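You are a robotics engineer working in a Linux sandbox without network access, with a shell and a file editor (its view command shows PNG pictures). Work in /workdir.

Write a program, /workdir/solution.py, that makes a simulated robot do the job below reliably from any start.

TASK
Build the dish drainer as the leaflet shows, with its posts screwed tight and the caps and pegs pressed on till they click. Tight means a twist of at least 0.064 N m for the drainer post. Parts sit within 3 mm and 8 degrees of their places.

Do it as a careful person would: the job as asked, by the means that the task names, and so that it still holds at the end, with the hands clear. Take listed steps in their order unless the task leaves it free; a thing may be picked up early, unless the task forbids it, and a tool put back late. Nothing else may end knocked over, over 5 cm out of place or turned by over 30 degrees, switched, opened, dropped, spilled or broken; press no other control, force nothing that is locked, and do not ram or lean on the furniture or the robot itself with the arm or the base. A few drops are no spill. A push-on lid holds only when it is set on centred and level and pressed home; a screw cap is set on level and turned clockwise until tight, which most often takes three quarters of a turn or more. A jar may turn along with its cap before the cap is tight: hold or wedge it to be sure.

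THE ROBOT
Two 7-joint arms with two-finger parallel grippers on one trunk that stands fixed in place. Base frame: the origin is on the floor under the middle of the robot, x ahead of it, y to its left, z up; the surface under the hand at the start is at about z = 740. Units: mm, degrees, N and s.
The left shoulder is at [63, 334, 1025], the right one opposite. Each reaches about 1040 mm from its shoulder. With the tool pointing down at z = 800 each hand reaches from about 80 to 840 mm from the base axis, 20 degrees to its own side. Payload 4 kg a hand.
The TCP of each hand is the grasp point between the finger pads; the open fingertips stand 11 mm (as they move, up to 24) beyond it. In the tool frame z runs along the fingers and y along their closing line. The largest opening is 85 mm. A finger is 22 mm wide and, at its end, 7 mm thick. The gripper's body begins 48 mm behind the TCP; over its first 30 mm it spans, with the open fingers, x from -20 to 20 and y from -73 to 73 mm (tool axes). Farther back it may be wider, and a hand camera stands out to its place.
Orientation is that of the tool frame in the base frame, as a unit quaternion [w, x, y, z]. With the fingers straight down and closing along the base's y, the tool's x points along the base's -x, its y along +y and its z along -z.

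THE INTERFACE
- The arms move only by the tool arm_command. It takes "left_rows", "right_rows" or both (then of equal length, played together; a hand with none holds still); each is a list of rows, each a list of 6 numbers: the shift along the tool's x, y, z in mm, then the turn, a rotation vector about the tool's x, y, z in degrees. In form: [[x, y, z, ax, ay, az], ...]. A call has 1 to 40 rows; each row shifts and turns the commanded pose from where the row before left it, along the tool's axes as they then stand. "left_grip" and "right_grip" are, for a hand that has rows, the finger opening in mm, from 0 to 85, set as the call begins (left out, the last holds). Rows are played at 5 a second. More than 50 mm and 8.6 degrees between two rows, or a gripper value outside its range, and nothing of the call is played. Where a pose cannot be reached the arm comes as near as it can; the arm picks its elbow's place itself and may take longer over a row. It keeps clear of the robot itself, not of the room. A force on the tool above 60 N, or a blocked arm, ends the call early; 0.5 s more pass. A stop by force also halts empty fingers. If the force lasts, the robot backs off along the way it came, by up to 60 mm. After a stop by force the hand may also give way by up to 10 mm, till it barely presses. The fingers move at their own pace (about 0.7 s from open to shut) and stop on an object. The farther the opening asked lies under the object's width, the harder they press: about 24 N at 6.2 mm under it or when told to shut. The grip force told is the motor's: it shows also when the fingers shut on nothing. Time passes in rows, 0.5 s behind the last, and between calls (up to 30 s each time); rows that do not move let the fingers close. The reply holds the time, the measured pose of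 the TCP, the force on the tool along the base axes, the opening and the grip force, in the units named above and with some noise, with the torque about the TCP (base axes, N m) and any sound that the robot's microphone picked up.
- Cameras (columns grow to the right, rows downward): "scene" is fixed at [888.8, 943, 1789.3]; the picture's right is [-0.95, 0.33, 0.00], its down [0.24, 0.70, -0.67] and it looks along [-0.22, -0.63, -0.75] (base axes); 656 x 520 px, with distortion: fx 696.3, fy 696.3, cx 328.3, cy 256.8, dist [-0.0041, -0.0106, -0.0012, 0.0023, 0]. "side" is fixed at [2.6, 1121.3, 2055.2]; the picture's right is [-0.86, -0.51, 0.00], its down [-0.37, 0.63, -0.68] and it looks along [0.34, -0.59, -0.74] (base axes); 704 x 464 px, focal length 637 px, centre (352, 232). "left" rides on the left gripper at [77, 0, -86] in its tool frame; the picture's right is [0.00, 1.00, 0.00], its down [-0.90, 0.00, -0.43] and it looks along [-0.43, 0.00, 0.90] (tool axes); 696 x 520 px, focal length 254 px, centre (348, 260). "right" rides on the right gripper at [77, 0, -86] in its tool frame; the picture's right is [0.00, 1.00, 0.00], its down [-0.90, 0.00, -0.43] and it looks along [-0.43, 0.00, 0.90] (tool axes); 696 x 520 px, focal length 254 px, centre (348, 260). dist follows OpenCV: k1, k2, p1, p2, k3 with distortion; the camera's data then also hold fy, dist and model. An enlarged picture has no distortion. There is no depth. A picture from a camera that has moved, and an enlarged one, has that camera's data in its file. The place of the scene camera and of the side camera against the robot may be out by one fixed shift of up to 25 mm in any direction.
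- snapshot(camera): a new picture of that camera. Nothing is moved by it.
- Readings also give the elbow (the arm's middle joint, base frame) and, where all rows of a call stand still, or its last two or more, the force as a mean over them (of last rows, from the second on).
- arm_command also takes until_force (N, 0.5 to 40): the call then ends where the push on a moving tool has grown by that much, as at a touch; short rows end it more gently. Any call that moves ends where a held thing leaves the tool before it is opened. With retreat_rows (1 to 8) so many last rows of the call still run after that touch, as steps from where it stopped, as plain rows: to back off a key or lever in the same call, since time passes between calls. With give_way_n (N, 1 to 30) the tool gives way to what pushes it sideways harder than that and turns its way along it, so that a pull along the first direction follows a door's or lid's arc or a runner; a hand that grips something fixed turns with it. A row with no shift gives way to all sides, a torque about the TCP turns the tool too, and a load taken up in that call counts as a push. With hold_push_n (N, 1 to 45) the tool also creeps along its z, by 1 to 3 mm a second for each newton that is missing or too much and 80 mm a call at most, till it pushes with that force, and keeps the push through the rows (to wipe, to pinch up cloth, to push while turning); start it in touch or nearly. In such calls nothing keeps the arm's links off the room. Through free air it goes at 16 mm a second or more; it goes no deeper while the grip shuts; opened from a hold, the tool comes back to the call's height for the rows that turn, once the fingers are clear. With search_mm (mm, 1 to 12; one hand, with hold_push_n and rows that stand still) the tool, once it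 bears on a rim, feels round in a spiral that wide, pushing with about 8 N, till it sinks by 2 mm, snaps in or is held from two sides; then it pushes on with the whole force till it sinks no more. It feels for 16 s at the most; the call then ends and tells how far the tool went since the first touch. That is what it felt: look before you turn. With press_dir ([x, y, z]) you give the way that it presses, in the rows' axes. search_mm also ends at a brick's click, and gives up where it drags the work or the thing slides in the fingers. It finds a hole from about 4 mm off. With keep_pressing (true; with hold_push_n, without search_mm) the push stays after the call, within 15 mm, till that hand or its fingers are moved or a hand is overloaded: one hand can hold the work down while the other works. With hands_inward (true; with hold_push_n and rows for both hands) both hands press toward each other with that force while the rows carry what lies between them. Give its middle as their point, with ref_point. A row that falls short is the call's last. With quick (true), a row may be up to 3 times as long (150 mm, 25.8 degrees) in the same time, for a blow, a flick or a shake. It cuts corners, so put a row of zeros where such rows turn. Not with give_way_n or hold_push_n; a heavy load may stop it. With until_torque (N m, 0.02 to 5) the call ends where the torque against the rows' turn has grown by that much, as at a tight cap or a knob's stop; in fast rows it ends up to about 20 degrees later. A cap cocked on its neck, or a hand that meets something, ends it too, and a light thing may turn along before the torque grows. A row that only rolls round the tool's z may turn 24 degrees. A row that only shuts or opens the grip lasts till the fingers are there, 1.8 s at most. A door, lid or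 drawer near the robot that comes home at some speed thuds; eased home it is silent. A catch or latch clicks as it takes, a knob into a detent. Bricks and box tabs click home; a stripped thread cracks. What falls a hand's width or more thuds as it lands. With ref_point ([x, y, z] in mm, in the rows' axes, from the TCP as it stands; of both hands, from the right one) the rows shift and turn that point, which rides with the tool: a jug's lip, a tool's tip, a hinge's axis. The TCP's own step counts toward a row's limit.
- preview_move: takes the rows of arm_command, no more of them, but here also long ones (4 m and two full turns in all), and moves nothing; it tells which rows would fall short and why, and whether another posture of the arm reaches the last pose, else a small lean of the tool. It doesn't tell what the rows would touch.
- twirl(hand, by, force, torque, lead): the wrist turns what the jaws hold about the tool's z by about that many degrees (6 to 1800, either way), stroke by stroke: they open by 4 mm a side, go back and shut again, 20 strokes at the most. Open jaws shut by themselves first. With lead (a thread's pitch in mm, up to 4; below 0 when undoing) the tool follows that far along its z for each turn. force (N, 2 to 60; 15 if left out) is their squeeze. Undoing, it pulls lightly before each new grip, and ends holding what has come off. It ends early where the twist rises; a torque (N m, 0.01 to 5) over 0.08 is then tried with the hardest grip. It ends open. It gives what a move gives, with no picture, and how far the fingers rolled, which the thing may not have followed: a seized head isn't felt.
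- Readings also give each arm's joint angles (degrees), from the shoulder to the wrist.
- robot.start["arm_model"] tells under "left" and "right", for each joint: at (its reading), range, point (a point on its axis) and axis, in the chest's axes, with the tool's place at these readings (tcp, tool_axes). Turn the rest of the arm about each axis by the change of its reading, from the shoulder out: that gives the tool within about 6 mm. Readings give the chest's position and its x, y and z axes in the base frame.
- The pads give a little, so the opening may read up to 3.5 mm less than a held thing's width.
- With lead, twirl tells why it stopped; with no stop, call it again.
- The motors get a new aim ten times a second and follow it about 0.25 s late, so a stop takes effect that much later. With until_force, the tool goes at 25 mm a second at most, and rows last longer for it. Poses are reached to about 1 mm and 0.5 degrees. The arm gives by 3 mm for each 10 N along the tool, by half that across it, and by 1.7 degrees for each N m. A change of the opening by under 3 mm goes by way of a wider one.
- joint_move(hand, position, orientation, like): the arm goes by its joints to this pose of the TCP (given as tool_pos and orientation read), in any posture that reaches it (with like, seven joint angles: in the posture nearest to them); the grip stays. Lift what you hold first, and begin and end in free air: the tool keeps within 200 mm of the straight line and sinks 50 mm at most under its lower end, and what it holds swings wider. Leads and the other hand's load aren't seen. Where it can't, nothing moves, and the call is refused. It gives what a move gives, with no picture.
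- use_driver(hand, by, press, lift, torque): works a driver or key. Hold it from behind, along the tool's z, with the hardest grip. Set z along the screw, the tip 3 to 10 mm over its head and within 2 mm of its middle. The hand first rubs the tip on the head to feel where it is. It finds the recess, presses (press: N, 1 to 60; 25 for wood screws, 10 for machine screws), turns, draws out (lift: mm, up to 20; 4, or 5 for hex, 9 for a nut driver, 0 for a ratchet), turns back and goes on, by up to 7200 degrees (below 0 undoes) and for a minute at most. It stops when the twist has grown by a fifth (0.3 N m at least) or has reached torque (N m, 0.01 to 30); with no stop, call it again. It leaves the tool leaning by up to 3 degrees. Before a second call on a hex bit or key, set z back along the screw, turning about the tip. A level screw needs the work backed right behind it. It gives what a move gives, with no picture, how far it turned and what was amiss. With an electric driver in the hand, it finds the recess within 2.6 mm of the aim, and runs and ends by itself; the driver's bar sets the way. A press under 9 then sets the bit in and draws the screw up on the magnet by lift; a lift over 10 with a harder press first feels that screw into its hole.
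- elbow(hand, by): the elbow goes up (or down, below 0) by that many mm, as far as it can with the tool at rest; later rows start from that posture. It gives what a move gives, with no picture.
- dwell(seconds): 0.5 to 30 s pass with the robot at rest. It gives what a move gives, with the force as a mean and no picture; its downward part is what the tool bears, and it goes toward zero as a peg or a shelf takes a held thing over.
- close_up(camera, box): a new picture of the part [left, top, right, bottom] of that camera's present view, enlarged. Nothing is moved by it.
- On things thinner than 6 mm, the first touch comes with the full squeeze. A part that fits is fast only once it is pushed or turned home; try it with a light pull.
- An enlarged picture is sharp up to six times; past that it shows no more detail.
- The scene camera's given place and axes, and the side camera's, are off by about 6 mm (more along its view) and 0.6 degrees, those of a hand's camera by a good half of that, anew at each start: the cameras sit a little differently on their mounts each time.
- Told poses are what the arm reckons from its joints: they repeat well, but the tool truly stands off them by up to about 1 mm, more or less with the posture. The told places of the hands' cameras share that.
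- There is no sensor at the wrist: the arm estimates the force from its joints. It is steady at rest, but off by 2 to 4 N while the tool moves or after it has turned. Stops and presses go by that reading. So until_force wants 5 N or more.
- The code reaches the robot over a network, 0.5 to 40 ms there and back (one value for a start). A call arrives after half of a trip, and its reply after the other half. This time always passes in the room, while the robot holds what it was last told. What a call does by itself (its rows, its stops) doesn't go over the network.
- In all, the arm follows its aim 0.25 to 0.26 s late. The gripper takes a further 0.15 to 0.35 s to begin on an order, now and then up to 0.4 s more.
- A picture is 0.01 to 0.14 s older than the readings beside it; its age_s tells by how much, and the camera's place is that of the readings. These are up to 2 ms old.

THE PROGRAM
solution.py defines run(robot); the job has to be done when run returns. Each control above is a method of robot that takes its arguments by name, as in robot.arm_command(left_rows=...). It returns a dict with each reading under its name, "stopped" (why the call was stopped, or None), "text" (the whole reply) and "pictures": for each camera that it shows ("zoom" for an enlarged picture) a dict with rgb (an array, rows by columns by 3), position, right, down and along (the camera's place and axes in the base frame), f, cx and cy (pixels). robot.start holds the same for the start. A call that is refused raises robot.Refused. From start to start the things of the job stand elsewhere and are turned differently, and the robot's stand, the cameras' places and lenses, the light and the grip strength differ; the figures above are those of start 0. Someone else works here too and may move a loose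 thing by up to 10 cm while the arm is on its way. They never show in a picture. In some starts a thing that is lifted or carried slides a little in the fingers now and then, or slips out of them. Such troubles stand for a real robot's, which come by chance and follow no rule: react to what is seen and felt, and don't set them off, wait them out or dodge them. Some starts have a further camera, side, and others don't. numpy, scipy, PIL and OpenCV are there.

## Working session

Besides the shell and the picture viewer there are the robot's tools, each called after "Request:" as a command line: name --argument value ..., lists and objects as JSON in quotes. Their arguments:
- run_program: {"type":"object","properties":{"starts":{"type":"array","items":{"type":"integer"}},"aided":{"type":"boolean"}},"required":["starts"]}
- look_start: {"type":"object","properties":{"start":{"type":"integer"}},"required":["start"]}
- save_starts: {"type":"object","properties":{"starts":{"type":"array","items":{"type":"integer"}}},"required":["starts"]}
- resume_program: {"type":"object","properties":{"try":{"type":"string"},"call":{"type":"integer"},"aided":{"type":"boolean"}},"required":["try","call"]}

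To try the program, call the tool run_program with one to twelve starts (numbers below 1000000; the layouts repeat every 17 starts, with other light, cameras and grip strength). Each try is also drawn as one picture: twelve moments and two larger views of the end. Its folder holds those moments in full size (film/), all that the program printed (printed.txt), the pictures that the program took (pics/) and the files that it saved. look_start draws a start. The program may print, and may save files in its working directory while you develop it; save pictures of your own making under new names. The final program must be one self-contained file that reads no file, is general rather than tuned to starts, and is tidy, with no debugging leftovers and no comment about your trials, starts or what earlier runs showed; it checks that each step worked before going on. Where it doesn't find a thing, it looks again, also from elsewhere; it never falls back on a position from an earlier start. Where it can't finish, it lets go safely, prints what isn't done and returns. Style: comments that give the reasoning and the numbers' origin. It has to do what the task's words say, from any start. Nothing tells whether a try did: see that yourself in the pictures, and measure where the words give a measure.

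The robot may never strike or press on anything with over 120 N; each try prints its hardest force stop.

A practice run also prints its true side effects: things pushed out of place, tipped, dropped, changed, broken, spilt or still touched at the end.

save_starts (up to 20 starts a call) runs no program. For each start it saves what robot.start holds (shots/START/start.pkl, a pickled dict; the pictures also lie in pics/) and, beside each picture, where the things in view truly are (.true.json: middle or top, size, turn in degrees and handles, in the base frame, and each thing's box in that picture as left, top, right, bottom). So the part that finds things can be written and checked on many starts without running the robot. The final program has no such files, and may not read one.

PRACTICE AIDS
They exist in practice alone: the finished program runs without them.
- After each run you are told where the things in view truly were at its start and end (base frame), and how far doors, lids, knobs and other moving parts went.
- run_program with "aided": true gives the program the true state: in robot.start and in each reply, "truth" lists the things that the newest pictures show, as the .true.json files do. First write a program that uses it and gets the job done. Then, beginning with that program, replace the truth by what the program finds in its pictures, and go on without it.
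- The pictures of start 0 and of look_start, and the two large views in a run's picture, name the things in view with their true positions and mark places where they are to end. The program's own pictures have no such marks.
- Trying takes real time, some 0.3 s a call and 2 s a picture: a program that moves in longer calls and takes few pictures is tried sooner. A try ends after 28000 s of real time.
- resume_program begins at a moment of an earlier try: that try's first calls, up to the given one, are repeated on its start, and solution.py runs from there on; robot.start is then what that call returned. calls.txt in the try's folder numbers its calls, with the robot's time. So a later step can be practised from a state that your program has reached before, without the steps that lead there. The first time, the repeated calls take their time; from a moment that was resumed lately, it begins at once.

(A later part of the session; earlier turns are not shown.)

Request:
run_program --starts '[0,4,7,10,14,16]' --aided true

```text
start 0: the program ran to its end; ended at 34 s after 25 calls; force stops 0; side effects: none; picture: runs/011_start0/film.png
truly, at the start (base frame, mm): drainer base middle [604.0, 0.0, 753.0], turned -11.0 degrees; plate hoop middle [605.0, 424.0, 789.0], turned -90.0 degrees; plate hoop middle [605.0, 382.0, 789.0], turned -90.0 degrees; plate hoop middle [605.0, 340.0, 789.0], turned -90.0 degrees; plate hoop middle [605.0, 298.0, 789.0], turned -90.0 degrees; plate hoop middle [605.0, 256.0, 789.0], turned -90.0 degrees; drainer shelf middle [780.0, -267.0, 757.0], turned -85.0 degrees; cutlery cup middle [406.0, -243.0, 783.0], turned 153.0 degrees; drainer post middle [725.0, 422.0, 812.0], turned -90.0 degrees; ball cap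 middle [437.0, 241.0, 751.0], turned 39.0 degrees; drainer post middle [725.0, 367.0, 812.0], turned -90.0 degrees; ball cap middle [640.0, 500.0, 751.0], turned -53.0 degrees; drainer post middle [725.0, 312.0, 812.0], turned -90.0 degrees; ball cap middle [466.0, 450.0, 759.0], turned 72.0 degrees; drainer post middle [725.0, 257.0, 812.0], turned -90.0 degrees; ball cap middle [638.0, 223.0, 759.0], turned -147.0 degrees
truly, at the end (base frame, mm): drainer base middle [604.0, 0.0, 753.0], turned -11.0 degrees; plate hoop middle [605.0, 424.0, 789.0], turned -90.0 degrees; plate hoop middle [605.0, 382.0, 789.0], turned -90.0 degrees; plate hoop middle [605.0, 340.0, 789.0], turned -90.0 degrees; plate hoop middle [605.0, 298.0, 789.0], turned -90.0 degrees; plate hoop middle [605.0, 256.0, 789.0], turned -90.0 degrees; drainer shelf middle [780.0, -267.0, 757.0], turned -85.0 degrees; cutlery cup middle [406.0, -243.0, 783.0], turned 153.0 degrees; drainer post middle [725.0, 422.0, 812.0], turned -90.0 degrees; ball cap middle [437.0, 241.0, 751.0], turned 39.0 degrees; drainer post middle [725.0, 367.0, 812.0], turned -90.0 degrees; ball cap middle [640.0, 500.0, 751.0], turned -53.0 degrees; drainer post middle [725.0, 312.0, 812.0], turned -90.0 degrees; ball cap middle [466.0, 450.0, 759.0], turned 72.0 degrees; drainer post middle [725.0, 257.0, 812.0], turned -90.0 degrees; ball cap middle [638.0, 223.0, 759.0], turned -147.0 degrees
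T0 1797986822.001561
T1 61.4936637878418 34.0

start 4: the program ran to its end; ended at 34 s after 25 calls; force stops 0; side effects: none; picture: runs/011_start4/film.png
truly, at the start (base frame, mm): drainer base middle [397.0, -60.0, 753.0], turned 18.0 degrees; plate hoop middle [405.0, 324.0, 789.0], turned -90.0 degrees; plate hoop middle [405.0, 282.0, 789.0], turned -90.0 degrees; plate hoop middle [405.0, 240.0, 789.0], turned -90.0 degrees; plate hoop middle [405.0, 198.0, 789.0], turned -90.0 degrees; plate hoop middle [405.0, 156.0, 789.0], turned -90.0 degrees; drainer shelf middle [387.0, -345.0, 767.0], turned -103.0 degrees; cutlery cup middle [528.0, -487.0, 791.0], turned 126.0 degrees; drainer post middle [525.0, 323.0, 812.0], turned -90.0 degrees; ball cap middle [576.0, 270.0, 751.0], turned 122.0 degrees; drainer post middle [525.0, 268.0, 812.0], turned -90.0 degrees; ball cap middle [329.0, 396.0, 751.0], turned -76.0 degrees; drainer post middle [525.0, 213.0, 812.0], turned -90.0 degrees; ball cap middle [244.0, 107.0, 749.0], turned -37.0 degrees; drainer post middle [525.0, 158.0, 812.0], turned -90.0 degrees; ball cap middle [312.0, 195.0, 759.0], turned 152.0 degrees
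truly, at the end (base frame, mm): drainer base middle [397.0, -60.0, 753.0], turned 18.0 degrees; plate hoop middle [405.0, 324.0, 789.0], turned -90.0 degrees; plate hoop middle [405.0, 282.0, 789.0], turned -90.0 degrees; plate hoop middle [405.0, 240.0, 789.0], turned -90.0 degrees; plate hoop middle [405.0, 198.0, 789.0], turned -90.0 degrees; plate hoop middle [405.0, 156.0, 789.0], turned -90.0 degrees; drainer shelf middle [387.0, -345.0, 767.0], turned -103.0 degrees; cutlery cup middle [528.0, -487.0, 791.0], turned 126.0 degrees; drainer post middle [525.0, 323.0, 812.0], turned -90.0 degrees; ball cap middle [576.0, 270.0, 751.0], turned 122.0 degrees; drainer post middle [525.0, 268.0, 812.0], turned -90.0 degrees; ball cap middle [329.0, 396.0, 751.0], turned -76.0 degrees; drainer post middle [525.0, 213.0, 812.0], turned -90.0 degrees; ball cap middle [244.0, 107.0, 749.0], turned -37.0 degrees; drainer post middle [525.0, 158.0, 812.0], turned -90.0 degrees; ball cap middle [312.0, 195.0, 759.0], turned 152.0 degrees
T0 1797986824.585455
T1 62.21945381164551 34.4

start 7: the program ran to its end; ended at 30 s after 25 calls; force stops 0; side effects: none; picture: runs/011_start7/film.png
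truly, at the start (base frame, mm): drainer base middle [402.0, 105.0, 753.0], turned -178.0 degrees; plate hoop middle [405.0, 474.0, 789.0], turned -90.0 degrees; plate hoop middle [405.0, 432.0, 789.0], turned -90.0 degrees; plate hoop middle [405.0, 390.0, 789.0], turned -90.0 degrees; plate hoop middle [405.0, 348.0, 789.0], turned -90.0 degrees; plate hoop middle [405.0, 306.0, 789.0], turned -90.0 degrees; drainer shelf middle [411.0, -123.0, 763.0], turned 90.0 degrees; cutlery cup middle [344.0, -386.0, 783.0], turned 110.0 degrees; drainer post middle [525.0, 472.0, 812.0], turned -90.0 degrees; ball cap middle [568.0, 530.0, 749.0], turned -20.0 degrees; drainer post middle [525.0, 417.0, 812.0], turned -90.0 degrees; ball cap middle [631.0, 523.0, 751.0], turned -5.0 degrees; drainer post middle [525.0, 362.0, 812.0], turned -90.0 degrees; ball cap middle [428.0, 249.0, 751.0], turned -167.0 degrees; drainer post middle [525.0, 307.0, 812.0], turned -90.0 degrees; ball cap middle [315.0, 574.0, 751.0], turned 25.0 degrees
truly, at the end (base frame, mm): drainer base middle [402.0, 105.0, 753.0], turned -178.0 degrees; plate hoop middle [405.0, 474.0, 789.0], turned -90.0 degrees; plate hoop middle [405.0, 432.0, 789.0], turned -90.0 degrees; plate hoop middle [405.0, 390.0, 789.0], turned -90.0 degrees; plate hoop middle [405.0, 348.0, 789.0], turned -90.0 degrees; plate hoop middle [405.0, 306.0, 789.0], turned -90.0 degrees; drainer shelf middle [411.0, -123.0, 763.0], turned 90.0 degrees; cutlery cup middle [344.0, -386.0, 783.0], turned 110.0 degrees; drainer post middle [525.0, 472.0, 812.0], turned -90.0 degrees; ball cap middle [568.0, 530.0, 749.0], turned -20.0 degrees; drainer post middle [525.0, 417.0, 812.0], turned -90.0 degrees; ball cap middle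 [631.0, 523.0, 751.0], turned -5.0 degrees; drainer post middle [525.0, 362.0, 812.0], turned -90.0 degrees; ball cap middle [428.0, 249.0, 751.0], turned -167.0 degrees; drainer post middle [525.0, 307.0, 812.0], turned -90.0 degrees; ball cap middle [315.0, 574.0, 751.0], turned 25.0 degrees
T0 1797986824.4007797
T1 57.35382080078125 29.8

start 10: the program ran to its end; ended at 33 s after 25 calls; force stops 0; side effects: none; picture: runs/011_start10/film.png
truly, at the start (base frame, mm): drainer base middle [614.0, -123.0, 753.0], turned -86.0 degrees; plate hoop middle [555.0, 274.0, 789.0], turned -90.0 degrees; plate hoop middle [555.0, 232.0, 789.0], turned -90.0 degrees; plate hoop middle [555.0, 190.0, 789.0], turned -90.0 degrees; plate hoop middle [555.0, 148.0, 789.0], turned -90.0 degrees; plate hoop middle [555.0, 106.0, 789.0], turned -90.0 degrees; drainer shelf middle [681.0, -540.0, 759.0], turned -23.0 degrees; cutlery cup middle [403.0, -411.0, 783.0], turned 75.0 degrees; drainer post middle [675.0, 273.0, 812.0], turned -90.0 degrees; ball cap middle [565.0, 395.0, 751.0], turned 129.0 degrees; drainer post middle [675.0, 218.0, 812.0], turned -90.0 degrees; ball cap middle [659.0, 404.0, 751.0], turned 143.0 degrees; drainer post middle [675.0, 163.0, 812.0], turned -90.0 degrees; ball cap middle [441.0, -2.0, 751.0], turned 142.0 degrees; drainer post middle [675.0, 108.0, 812.0], turned -90.0 degrees; ball cap middle [708.0, 162.0, 759.0], turned -72.0 degrees
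truly, at the end (base frame, mm): drainer base middle [614.0, -123.0, 753.0], turned -86.0 degrees; plate hoop middle [555.0, 274.0, 789.0], turned -90.0 degrees; plate hoop middle [555.0, 232.0, 789.0], turned -90.0 degrees; plate hoop middle [555.0, 190.0, 789.0], turned -90.0 degrees; plate hoop middle [555.0, 148.0, 789.0], turned -90.0 degrees; plate hoop middle [555.0, 106.0, 789.0], turned -90.0 degrees; drainer shelf middle [681.0, -540.0, 759.0], turned -23.0 degrees; cutlery cup middle [403.0, -411.0, 783.0], turned 75.0 degrees; drainer post middle [675.0, 273.0, 812.0], turned -90.0 degrees; ball cap middle [565.0, 395.0, 751.0], turned 129.0 degrees; drainer post middle [675.0, 218.0, 812.0], turned -90.0 degrees; ball cap middle [659.0, 404.0, 751.0], turned 143.0 degrees; drainer post middle [675.0, 163.0, 812.0], turned -90.0 degrees; ball cap middle [441.0, -2.0, 751.0], turned 142.0 degrees; drainer post middle [675.0, 108.0, 812.0], turned -90.0 degrees; ball cap middle [708.0, 162.0, 759.0], turned -72.0 degrees
T0 1797986863.811222
T1 54.89283561706543 33.4

start 14: the program ran to its end; ended at 32 s after 25 calls; force stops 0; side effects: none; picture: runs/011_start14/film.png
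truly, at the start (base frame, mm): drainer base middle [498.0, -119.0, 753.0], turned -92.0 degrees; plate hoop middle [455.0, 274.0, 789.0], turned -90.0 degrees; plate hoop middle [455.0, 232.0, 789.0], turned -90.0 degrees; plate hoop middle [455.0, 190.0, 789.0], turned -90.0 degrees; plate hoop middle [455.0, 148.0, 789.0], turned -90.0 degrees; plate hoop middle [455.0, 106.0, 789.0], turned -90.0 degrees; drainer shelf middle [600.0, -467.0, 760.0], turned -158.0 degrees; cutlery cup middle [348.0, -640.0, 783.0], turned -115.0 degrees; drainer post middle [575.0, 273.0, 812.0], turned -90.0 degrees; ball cap middle [424.0, 71.0, 759.0], turned 111.0 degrees; drainer post middle [575.0, 218.0, 812.0], turned -90.0 degrees; ball cap middle [611.0, 229.0, 759.0], turned 86.0 degrees; drainer post middle [575.0, 163.0, 812.0], turned -90.0 degrees; ball cap middle [532.0, 262.0, 759.0], turned 129.0 degrees; drainer post middle [575.0, 108.0, 812.0], turned -90.0 degrees; ball cap middle [639.0, 181.0, 749.0], turned 179.0 degrees
truly, at the end (base frame, mm): drainer base middle [498.0, -119.0, 753.0], turned -92.0 degrees; plate hoop middle [455.0, 274.0, 789.0], turned -90.0 degrees; plate hoop middle [455.0, 232.0, 789.0], turned -90.0 degrees; plate hoop middle [455.0, 190.0, 789.0], turned -90.0 degrees; plate hoop middle [455.0, 148.0, 789.0], turned -90.0 degrees; plate hoop middle [455.0, 106.0, 789.0], turned -90.0 degrees; drainer shelf middle [600.0, -467.0, 760.0], turned -158.0 degrees; cutlery cup middle [348.0, -640.0, 783.0], turned -115.0 degrees; drainer post middle [575.0, 273.0, 812.0], turned -90.0 degrees; ball cap middle [424.0, 71.0, 759.0], turned 111.0 degrees; drainer post middle [575.0, 218.0, 812.0], turned -90.0 degrees; ball cap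 middle [611.0, 229.0, 759.0], turned 86.0 degrees; drainer post middle [575.0, 163.0, 812.0], turned -90.0 degrees; ball cap middle [532.0, 262.0, 759.0], turned 129.0 degrees; drainer post middle [575.0, 108.0, 812.0], turned -90.0 degrees; ball cap middle [639.0, 181.0, 749.0], turned 179.0 degrees
T0 1797986823.4928164
T1 59.5545973777771 32.3

start 16: the program ran to its end; ended at 33 s after 25 calls; force stops 0; side effects: none; picture: runs/011_start16/film.png
truly, at the start (base frame, mm): drainer base middle [535.0, -20.0, 753.0], turned -90.0 degrees; plate hoop middle [505.0, 374.0, 789.0], turned -90.0 degrees; plate hoop middle [505.0, 332.0, 789.0], turned -90.0 degrees; plate hoop middle [505.0, 290.0, 789.0], turned -90.0 degrees; plate hoop middle [505.0, 248.0, 789.0], turned -90.0 degrees; plate hoop middle [505.0, 206.0, 789.0], turned -90.0 degrees; drainer shelf middle [500.0, -320.0, 767.0], turned -98.0 degrees; cutlery cup middle [778.0, -449.0, 783.0], turned 123.0 degrees; drainer post middle [625.0, 373.0, 812.0], turned -90.0 degrees; ball cap middle [461.0, 155.0, 749.0], turned -3.0 degrees; drainer post middle [625.0, 318.0, 812.0], turned -90.0 degrees; ball cap middle [335.0, 225.0, 749.0], turned 90.0 degrees; drainer post middle [625.0, 263.0, 812.0], turned -90.0 degrees; ball cap middle [395.0, 99.0, 751.0], turned 148.0 degrees; drainer post middle [625.0, 208.0, 812.0], turned -90.0 degrees; ball cap middle [357.0, -5.0, 751.0], turned -158.0 degrees
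truly, at the end (base frame, mm): drainer base middle [535.0, -20.0, 753.0], turned -90.0 degrees; plate hoop middle [505.0, 374.0, 789.0], turned -90.0 degrees; plate hoop middle [505.0, 332.0, 789.0], turned -90.0 degrees; plate hoop middle [505.0, 290.0, 789.0], turned -90.0 degrees; plate hoop middle [505.0, 248.0, 789.0], turned -90.0 degrees; plate hoop middle [505.0, 206.0, 789.0], turned -90.0 degrees; drainer shelf middle [500.0, -320.0, 767.0], turned -98.0 degrees; cutlery cup middle [778.0, -449.0, 783.0], turned 123.0 degrees; drainer post middle [625.0, 373.0, 812.0], turned -90.0 degrees; ball cap middle [461.0, 155.0, 749.0], turned -3.0 degrees; drainer post middle [625.0, 318.0, 812.0], turned -90.0 degrees; ball cap middle [335.0, 225.0, 749.0], turned 90.0 degrees; drainer post middle [625.0, 263.0, 812.0], turned -90.0 degrees; ball cap middle [395.0, 99.0, 751.0], turned 148.0 degrees; drainer post middle [625.0, 208.0, 812.0], turned -90.0 degrees; ball cap middle [357.0, -5.0, 751.0], turned -158.0 degrees
T0 1797986866.873767
T1 55.46820855140686 33.0
```

```bash
cd /workdir; for d in runs/01[1-6]*; do echo $d; cat $d/printed.txt; done
```

```text
runs/011_start0
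T0 1797986822.001561
T1 61.4936637878418 34.0
runs/011_start10
T0 1797986863.811222
T1 54.89283561706543 33.4
runs/011_start14
T0 1797986823.4928164
T1 59.5545973777771 32.3
runs/011_start16
T0 1797986866.873767
T1 55.46820855140686 33.0
runs/011_start4
T0 1797986824.585455
T1 62.21945381164551 34.4
runs/011_start7
T0 1797986824.4007797
T1 57.35382080078125 29.8
```

```bash
cd /workdir && ls -la && cat mk.sh && wc -l dev/*.py && cat dev/xlib.py
```

```text
total 48
drwxr-xr-x  8 agent agent 4096 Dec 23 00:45 .
drwxr-xr-x 22 root  root  4096 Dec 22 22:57 ..
drwxr-xr-x  2 agent agent 4096 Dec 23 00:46 dev
-rwxr-xr-x  1 agent agent   52 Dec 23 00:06 mk.sh
drwxr-xr-x  2 agent agent 4096 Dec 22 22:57 pics
drwxr-xr-x 17 agent agent 4096 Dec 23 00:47 runs
drwxr-xr-x 19 agent agent 4096 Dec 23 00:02 shots
-rw-r--r--  1 agent agent 7897 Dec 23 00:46 solution.py
drwxr-xr-x  3 agent agent 4096 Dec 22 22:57 start0
drwxr-xr-x  2 agent agent 4096 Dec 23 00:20 tmp
#!/bin/bash
cat dev/xlib.py dev/$1.py > solution.py
   32 dev/e1.py
   30 dev/e2.py
   46 dev/e3.py
   20 dev/e4.py
   21 dev/e5.py
   34 dev/g1.py
   45 dev/g2.py
   18 dev/g3.py
   18 dev/g4.py
   38 dev/g5.py
   13 dev/g6.py
   16 dev/mont.py
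   13 dev/reach.py
   62 dev/vis0.py
  125 dev/xlib.py
  531 total
import numpy as np, pickle, os, time
from scipy.spatial.transform import Rotation as Rot
DOWN=np.diag([-1.,1,-1])
def Rz(a): return Rot.from_euler('z',a,degrees=True).as_matrix()
def Ry(a): return Rot.from_euler('y',a,degrees=True).as_matrix()
def Rx(a): return Rot.from_euler('x',a,degrees=True).as_matrix()
def down(yaw,pitch=0): return Rz(yaw)@DOWN@Ry(pitch)
def q2R(q): return Rot.from_quat([q[1],q[2],q[3],q[0]]).as_matrix()
class X:
    def __init__(s,robot):
        s.r=robot; s.last=robot.start; s.log=[]
    def call(s,name,**k):
        t=time.time()
        r=getattr(s.r,name)(**k)
        if 'left_tool_pos' in r: s.last=r
        s.rt=time.time()-t
        return r
    def pose(s,h): return np.array(s.last[h+'_tool_pos']),q2R(s.last[h+'_orientation'])
    def rows(s,p0,R0,p1,R1,step=45,astep=8):
        rv=Rot.from_matrix(R0.T@R1).as_rotvec(degrees=True)
        n=int(max(1,np.ceil(np.linalg.norm(p1-p0)/step),np.ceil(np.linalg.norm(rv)/astep)))
        out=[];R=R0
        for i in range(n):
            out.append([*map(float,R.T@(p1-p0)/n),*map(float,rv/n)])
            R=R@Rot.from_rotvec(rv/n,degrees=True).as_matrix()
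        return out
    def show(s,h,tag=''):
        r=s.last;p,R=s.pose(h)
        print(tag,h,'t',r['t'],'p',p,'rv',np.round(Rot.from_matrix(R@DOWN).as_rotvec(degrees=True),1),'F',r[h+'_contact_force'],'T',r[h+'_torque'],'w',r[h+'_gripper_width'],r[h+'_finger_force'],'stop',r['stopped'],'rt %.1f'%s.rt)
        ex=[l for l in r['text'].split('\n') if not l.startswith(('left_','right_','chest','t:')) and 'joints allow' not in l]
        if ex: print('    ',' | '.join(ex))
    def move(s,h,p=None,R=None,grip=None,step=45,astep=8,tag='',quiet=False,still=0,**k):
        p0,R0=s.pose(h)
        p=p0 if p is None else np.array(p,float); R=R0 if R is None else R
        rows=s.rows(p0,R0,p,R,step,astep)+[[0]*6]*still
        if grip is not None: k[h+'_grip']=grip
        while rows:
            r=s.call('arm_command',**{h+'_rows':rows[:40]},**k); rows=rows[40:]
            if r['stopped']: break
        if not quiet: s.show(h,tag)
        return r
    def rel(s,h,rows,grip=None,tag='',**k):
        if grip is not None: k[h+'_grip']=grip
        r=s.call('arm_command',**{h+'_rows':rows},**k); s.show(h,tag); return r
    def snap(s,h,tag=''):
        r=s.call('snapshot',camera=h); p=r['pictures'][h]
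        s.log.append((tag,h,p,{k:v for k,v in s.last.items() if k not in('pictures',)})); return p
    def zoom(s,h,box,tag=''):
        r=s.call('close_up',camera=h,box=[int(b) for b in box]); p=r['pictures']['zoom']
        s.log.append((tag,h,p,{k:v for k,v in s.last.items() if k not in('pictures',)})); return p
    def zoom_at(s,h,P,z,tag=''):
        if h in('left','right'):
            p,R=s.pose(h); c=p+R@[77,0,-86]; A=R@np.array([[0,1,0],[-.9013,0,-.4332],[-.4332,0,.9013]]).T
            f,cx,cy,W,H=254.2,348,260,696,520
        else:
            q=s.cams[h]; c=q['position'];A=np.array([q['right'],q['down'],q['along']]).T;f,cx,cy=q['f'],q['cx'],q['cy'];H,W=q['rgb'].shape[:2]
        v=A.T@(np.array(P,float)-c); u=np.array([cx+f*v[0]/v[2],cy+f*v[1]/v[2]])
        w,hh=W/z,H/z
        l=np.clip(u[0]-w/2,0,W-w);t=np.clip(u[1]-hh/2,0,H-hh)
        return s.zoom(h,[l,t,l+w,t+hh],tag)
    def save(s,name='log.pkl'):
        pickle.dump(s.log,open(name,'wb'))

def srs(h,p,R,sw):
    """closed form joints for swivel angles sw (deg)"""
    sg=1 if h=='left' else -1
    S=np.array([60,330*sg,1025.]);W=np.array(p)-309.5*R[:,2];d=W-S;D=np.linalg.norm(d);u=d/D
    a,b=420.8,314.4
    if D>a+b: return None
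    al=(a*a-b*b+D*D)/(2*D);r=np.sqrt(a*a-al*al)
    up=np.array([0,0,1.])-u[2]*u;up/=np.linalg.norm(up);side=np.cross(u,up)
    out=[]
    for s in np.radians(np.atleast_1d(sw)):
        E=al*u+r*(np.cos(s)*up+np.sin(s)*side);z1=E/a;z2=(d-E)/b
        q1=np.degrees(np.arctan2(z1[1],z1[0]));q2=np.degrees(np.arccos(z1[2]))
        M=Rz(q1)@Ry(q2);v=M.T@z2;q3=np.degrees(np.arctan2(v[1],v[0]));q4=np.degrees(np.arccos(np.clip(v[2],-1,1)))
        M=M@Rz(q3)@Ry(q4);N=M.T@R@Rz(180)
        q5=np.degrees(np.arctan2(N[1,2],N[0,2]));q6=np.degrees(np.arccos(N[2,2]));q7=np.degrees(np.arctan2(N[2,1],-N[2,0]))
        out.append([-q1*sg,q2,q3*sg,q4,q5*sg,q6,q7*sg])
    return np.array(out)
def R2q(R):
    q=Rot.from_matrix(R).as_quat();return [float(q[3]),*map(float,q[:3])]
def jm(s,h,p,R,tag='',sw=0,quiet=False):
    q=srs(h,p,R,sw)
    t=s.last['t']
    try:
        r=s.call('joint_move',hand=h,position=[float(v) for v in p],orientation=R2q(R),**({} if q is None else dict(like=[float(v) for v in q[0]])))
    except s.r.Refused as e:
        print('refused',tag,e);return None
    if not quiet:
        s.show(h,tag);print('   want',np.round(p,1),'like',None if q is None else np.round(q[0]),'got',r[h+'_joint angles'],'dt %.1f'%(r['t']-t))
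    return r
X.jm=jm
np.set_printoptions(precision=2,suppress=True,linewidth=150)
def split(R):
    ax=np.cross([0,0,-1.],R[:,2]);n=np.linalg.norm(ax)
    tv=ax/n*np.arctan2(n,-R[2,2]) if n>1e-9 else np.zeros(3)
    M=Rot.from_rotvec(-tv).as_matrix()@R@DOWN
    return tv,np.degrees(np.arctan2(M[1,0],M[0,0]))
def go(s,h,p,R=None,grip=None,tag='',step=50,astep=8.5,quiet=False,still=0,quick=False,**k):
    p0,R0=s.pose(h);p=np.array(p,float);R=R0 if R is None else R
    sg=1 if h=='left' else -1
    t0,y0=split(R0);t1,y1=split(R)
    head=lambda p,R:np.degrees(np.arctan2(*((p-309.5*R[:,2])[:2]-[60,330*sg])[::-1]))
    q7=s.last[h+'_joint angles'][6]*sg
    a0=(y0-head(p0,R0))%360
    a0+=360*np.round((180-q7-a0)/360)
    a1=(y1-head(p,R))%360
    if np.linalg.norm(Rot.from_matrix(R0.T@R).as_rotvec(degrees=True))<25: dy=(y1-y0+180)%360-180
    else: dy=a1-a0+head(p,R)-head(p0,R0)
    if quick: step*=2;astep*=2;k['quick']=True
    n=int(max(1,np.ceil(np.linalg.norm(p-p0)/step),np.ceil(np.hypot(dy,np.degrees(np.linalg.norm(t1-t0)))/astep*1.02)))
    rows=[];Rp=R0
    for i in range(1,n+1):
        Rn=Rot.from_rotvec(t0+(t1-t0)*i/n).as_matrix()@down(y0+dy*i/n)
        rows.append([*map(float,Rp.T@(p-p0)/n),*map(float,Rot.from_matrix(Rp.T@Rn).as_rotvec(degrees=True))]);Rp=Rn
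    rows+=[[0]*6]*still
    if grip is not None: k[h+'_grip']=grip
    t=s.last['t']
    while rows:
        r=s.call('arm_command',**{h+'_rows':rows[:40]},**k); rows=rows[40:]
        if r['stopped']: break
    if not quiet: s.show(h,tag+' n%d dt%.1f err%s'%(n,r['t']-t,s.pose(h)[0]-p))
    return r
X.go=go
```

```bash
cd /workdir && cat dev/vis0.py dev/mont.py && cat dev/e5.py && ls runs runs/011_start0
```

```text
import pickle,cv2,numpy as np
from scipy.optimize import least_squares
from scipy.spatial.transform import Rotation as Rot
np.set_printoptions(precision=2,suppress=True,linewidth=170)
def Rz(a): return Rot.from_euler('z',a,degrees=True).as_matrix()
def cam(p,m):
    A=np.array([p['right'],p['down'],p['along']]).T
    return p['position']+A@m[:3],A@Rot.from_rotvec(m[3:],degrees=True).as_matrix(),p['f'],np.array([p['cx'],p['cy']])-.5
def proj(C,P):
    v=(P-C[0])@C[1];return C[3]+C[2]*v[...,:2]/v[...,2:]
def samp(img,uv): return cv2.remap(img,uv[...,0].astype(np.float32),uv[...,1].astype(np.float32),cv2.INTER_LINEAR,borderMode=cv2.BORDER_CONSTANT,borderValue=np.nan)
def chan(p,name):
    if name not in p:
        c=cv2.GaussianBlur(p['rgb'].astype(np.float32),(0,0),.8)
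        s=c.sum(2)+15
        p[name]={'dark':-c.mean(2)/100,'light':c.mean(2)/100,'green':(c[...,1]-c[...,0])/s*-6,'red':(c[...,0]-c[...,1])/s*2,'tan':(c[...,2]-c[...,0])/s*4}[name]
    return p[name]
def search(p,C,P,N,ch,r):
    u=proj(C,P);n=proj(C,P+.1*N)-u
    return u,n
def line(a,b,n,k=12):
    t=np.linspace(.06,.94,k)[:,None];a=np.array(a,float);b=np.array(b,float)
    return a+t*(b-a),np.tile((b-a)/np.linalg.norm(b-a),(k,1)),np.tile(np.array(n,float),(k,1))
def circ(c,r,k=12):
    a=np.arange(k)*2*np.pi/k;n=np.c_[np.cos(a),np.sin(a),0*a]
    return np.array(c)+r*n,np.c_[-n[:,1],n[:,0],0*a],n
def fit(model,x0,views,mount,rs=(8,4,2),free=None,draw=None,minstr=.02):
    """model(x,campos)->list of (P,T,N,channel); mount(x,hand)"""
    x=np.array(x0,float);free=np.arange(len(x)) if free is None else np.array(free)
    for r in rs:
        obs=[]
        for h,p in views:
            C=cam(p,mount(x,h));o=[]
            for P,T,N,ch in model(x,C[0]):
                u=proj(C,P);t=proj(C,P+.1*T)-u;t/=np.linalg.norm(t,axis=1)[:,None]+1e-12;n=np.c_[t[:,1],-t[:,0]]
                n*=np.sign(((proj(C,P+.1*N)-u)*n).sum(1))[:,None]
                ts=np.arange(-r-1,r+1.1,.5);pr=samp(chan(p,ch),u[:,None]+ts[None,:,None]*n[:,None])
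                g=(pr[:,:-2]-pr[:,2:]);ok=np.isfinite(g).all(1);g=np.nan_to_num(g)
                i=g[:,1:-1].argmax(1)+1;k=np.arange(len(g));a,b,c=g[k,i-1],g[k,i],g[k,i+1]
                ok&=(b>minstr)&(b>=a)&(b>=c)
                d=ts[i+1]+.5*np.clip(.5*(a-c)/np.minimum(a-2*b+c,-1e-9),-1,1)
                o.append((u+d[:,None]*n,n,ok))
            obs.append([np.concatenate(v) for v in zip(*o)])
        def f(y):
            z=x.copy();z[free]=y;out=[]
            for (h,p),(u,n,ok) in zip(views,obs):
                C=cam(p,mount(z,h));P=np.concatenate([e[0] for e in model(z,C[0])])
                out.append(np.nan_to_num(((proj(C,P)-u)*n).sum(1))[ok])
            return np.concatenate(out)
        s=least_squares(f,x[free],loss='cauchy',f_scale=max(.5,r/4),max_nfev=15);x[free]=s.x
    sd=np.zeros(len(x));sd[free]=np.sqrt(np.diag(np.linalg.pinv(s.jac.T@s.jac)))*.5
    print('n',len(s.fun),'med',np.median(abs(s.fun)))
    if draw is not None:
        from mont import mont
        ims=[]
        for k in draw:
            h,p=views[k];C=cam(p,mount(x,h));im=p['rgb'].copy()
            for u,ok in zip(proj(C,np.concatenate([e[0] for e in model(x,C[0])])),obs[k][2]):
                if np.isfinite(u).all() and abs(u).max()<2000: cv2.circle(im,tuple(int(round(v)) for v in u),1,(0,255,0) if ok else (255,0,0),-1)
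            ims.append(im)
        mont(ims,'/workdir/tmp/a.png',3)
    return x,sd
import sys,pickle,cv2,numpy as np
def mont(ims,out,cols=3,scale=1.0,labels=None):
    ims=[cv2.resize(i,None,fx=scale,fy=scale,interpolation=cv2.INTER_AREA if scale<1 else cv2.INTER_CUBIC) for i in ims]
    H=max(i.shape[0] for i in ims);W=max(i.shape[1] for i in ims)
    rows=(len(ims)+cols-1)//cols
    M=np.zeros((rows*H,min(cols,len(ims))*W,3),np.uint8)
    for k,i in enumerate(ims):
        i=np.ascontiguousarray(i)
        if i.ndim==2: i=np.dstack([i]*3)
        if labels: cv2.putText(i,str(labels[k]),(4,16),0,.55,(255,255,0),1)
        M[k//cols*H:k//cols*H+i.shape[0],k%cols*W:k%cols*W+i.shape[1]]=i
    cv2.imwrite(out,M[...,::-1])
if __name__=='__main__':
    L=pickle.load(open(sys.argv[1],'rb'))
    idx=eval(sys.argv[2]) if sys.argv[2]!='all' else range(len(L))
    mont([L[i][2]['rgb'] for i in idx],'/workdir/tmp/a.png',int(sys.argv[3]) if len(sys.argv)>3 else 3,float(sys.argv[4]) if len(sys.argv)>4 else 1,[f'{i} {L[i][0]}' for i in idx])
def run(robot):
    x=X(robot);t0=time.time();print('T0',t0)
    for c in ('left','right','scene'): x.log.append(('start',c,robot.start['pictures'][c],{k:v for k,v in robot.start.items() if k!='pictures'}))
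    b=[t for t in robot.start['truth'] if t['name']=='drainer base'][0]
    H=np.array([*b['centre'][:2],767])+Rz(b['yaw'])@[-76,0,0]
    def view(h,T,yaw,d,z,tag,pitch=0,off=8):
        R=down(yaw,pitch)
        dirn=R@np.array([-np.sin(np.radians(off)),0,np.cos(np.radians(off))])
        c=np.array(T)-dirn*d
        x.go(h,c-R@[77,0,-86],R,quick=True,quiet=True);x.zoom_at(h,T,z,tag)
    x.go('right',[430,-470,1020],down(270),quick=True,quiet=True);x.snap('right','survey')
    for p,yaw in (([430,480,1020],90),([540,290,1020],90),([430,130,1020],270)):
        x.go('left',p,down(yaw),quick=True,quiet=True);x.snap('left','survey')
    hd=np.degrees(np.arctan2(H[1]-330,H[0]-60))
    view('left',H,hd+270,300,2,'cal',off=0);view('left',H,hd+180,270,2,'cal',pitch=-20,off=15);view('left',H,hd+90,230,1.6,'cal',off=20)
    x.go('left',[380,480,1000],down(180),quick=True,quiet=True)
    for p,yaw in (([540,-280,1020],270),([430,-120,1020],90)):
        x.go('right',p,down(yaw),quick=True,quiet=True);x.snap('right','survey')
    hd=np.degrees(np.arctan2(H[1]+330,H[0]-60))
    view('right',H,hd+90,300,2,'cal',off=0);view('right',H,hd+180,270,2,'cal',pitch=-20,off=15);view('right',H,hd+270,230,1.6,'cal',off=20)
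    x.save();print('T1',time.time()-t0,x.last['t'])
runs:
002_start11
003_start11
004_start11
005_start11
006_start11
007_start11
008_start11
009_start11
010_start11
011_start0
011_start10
011_start14
011_start16
011_start4
011_start7

runs/011_start0:
calls.txt
film
film.png
log.pkl
pics
printed.txt
solution.py
```

```bash
cd /workdir && python3 dev/mont.py runs/011_start0/log.pkl all 3 0.9 && ls start0/pics && cat shots/0/pics/000_scene.true.json | head -c 3500
```

```text
000_left.json
000_left.png
000_right.json
000_right.png
000_scene.json
000_scene.png
000_side.json
000_side.png
{"time_s": 0.0, "things": [{"name": "drainer base", "centre": [604.0, 0.0, 753.0], "size": [320.0, 220.0, 27.0], "yaw": -11.0, "tilt": 0, "foot_top_z": [740.0, 767.0], "box": [223, 193, 392, 290]}, {"name": "plate hoop", "centre": [605.0, 424.0, 789.0], "size": [6.0, 97.0, 82.0], "yaw": -90.0, "tilt": 0, "foot_top_z": [748.0, 830.0], "box": [355, 383, 412, 421]}, {"name": "plate hoop", "centre": [605.0, 382.0, 789.0], "size": [6.0, 97.0, 82.0], "yaw": -90.0, "tilt": 0, "foot_top_z": [748.0, 830.0], "box": [346, 362, 401, 400]}, {"name": "plate hoop", "centre": [605.0, 340.0, 789.0], "size": [6.0, 97.0, 82.0], "yaw": -90.0, "tilt": 0, "foot_top_z": [748.0, 830.0], "box": [337, 341, 392, 379]}, {"name": "plate hoop", "centre": [605.0, 298.0, 789.0], "size": [6.0, 97.0, 82.0], "yaw": -90.0, "tilt": 0, "foot_top_z": [748.0, 830.0], "box": [329, 322, 383, 359]}, {"name": "plate hoop", "centre": [605.0, 256.0, 789.0], "size": [6.0, 97.0, 82.0], "yaw": -90.0, "tilt": 0, "foot_top_z": [748.0, 830.0], "box": [322, 304, 373, 341]}, {"name": "drainer shelf", "centre": [780.0, -267.0, 757.0], "size": [128.0, 206.0, 22.0], "yaw": -85.0, "tilt": 3, "foot_top_z": [740.0, 774.0], "box": [147, 144, 246, 201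]}, {"name": "cutlery cup", "centre": [406.0, -243.0, 783.0], "size": [59.0, 59.0, 86.0], "yaw": 153.0, "tilt": 0, "foot_top_z": [740.0, 826.0], "box": [341, 114, 369, 157]}, {"name": "drainer post", "centre": [725.0, 422.0, 812.0], "size": [14.0, 14.0, 128.0], "yaw": -90.0, "tilt": 0, "foot_top_z": [748.0, 876.0], "box": [307, 392, 317, 440]}, {"name": "ball cap", "centre": [437.0, 241.0, 751.0], "size": [18.0, 18.0, 22.0], "yaw": 39.0, "tilt": 0, "foot_top_z": [740.0, 761.0], "box": [423, 300, 434, 313]}, {"name": "drainer post", "centre": [725.0, 367.0, 812.0], "size": [14.0, 14.0, 128.0], "yaw": -90.0, "tilt": 0, "foot_top_z": [748.0, 876.0], "box": [296, 363, 306, 411]}, {"name": "ball cap", "centre": [640.0, 500.0, 751.0], "size": [18.0, 18.0, 22.0], "yaw": -53.0, "tilt": 0, "foot_top_z": [740.0, 761.0], "box": [373, 455, 385, 470]}, {"name": "drainer post", "centre": [725.0, 312.0, 812.0], "size": [14.0, 14.0, 128.0], "yaw": -90.0, "tilt": 0, "foot_top_z": [748.0, 876.0], "box": [286, 336, 296, 384]}, {"name": "ball cap", "centre": [466.0, 450.0, 759.0], "size": [18.0, 18.0, 22.0], "yaw": 72.0, "tilt": 0, "foot_top_z": [748.0, 769.0], "box": [459, 395, 472, 409]}, {"name": "drainer post", "centre": [725.0, 257.0, 812.0], "size": [14.0, 14.0, 128.0], "yaw": -90.0, "tilt": 0, "foot_top_z": [748.0, 876.0], "box": [277, 309, 286, 359]}, {"name": "ball cap", "centre": [638.0, 223.0, 759.0], "size": [18.0, 18.0, 22.0], "yaw": -147.0, "tilt": 0, "foot_top_z": [748.0, 769.0], "box": [318, 318, 329, 332]}]}
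```

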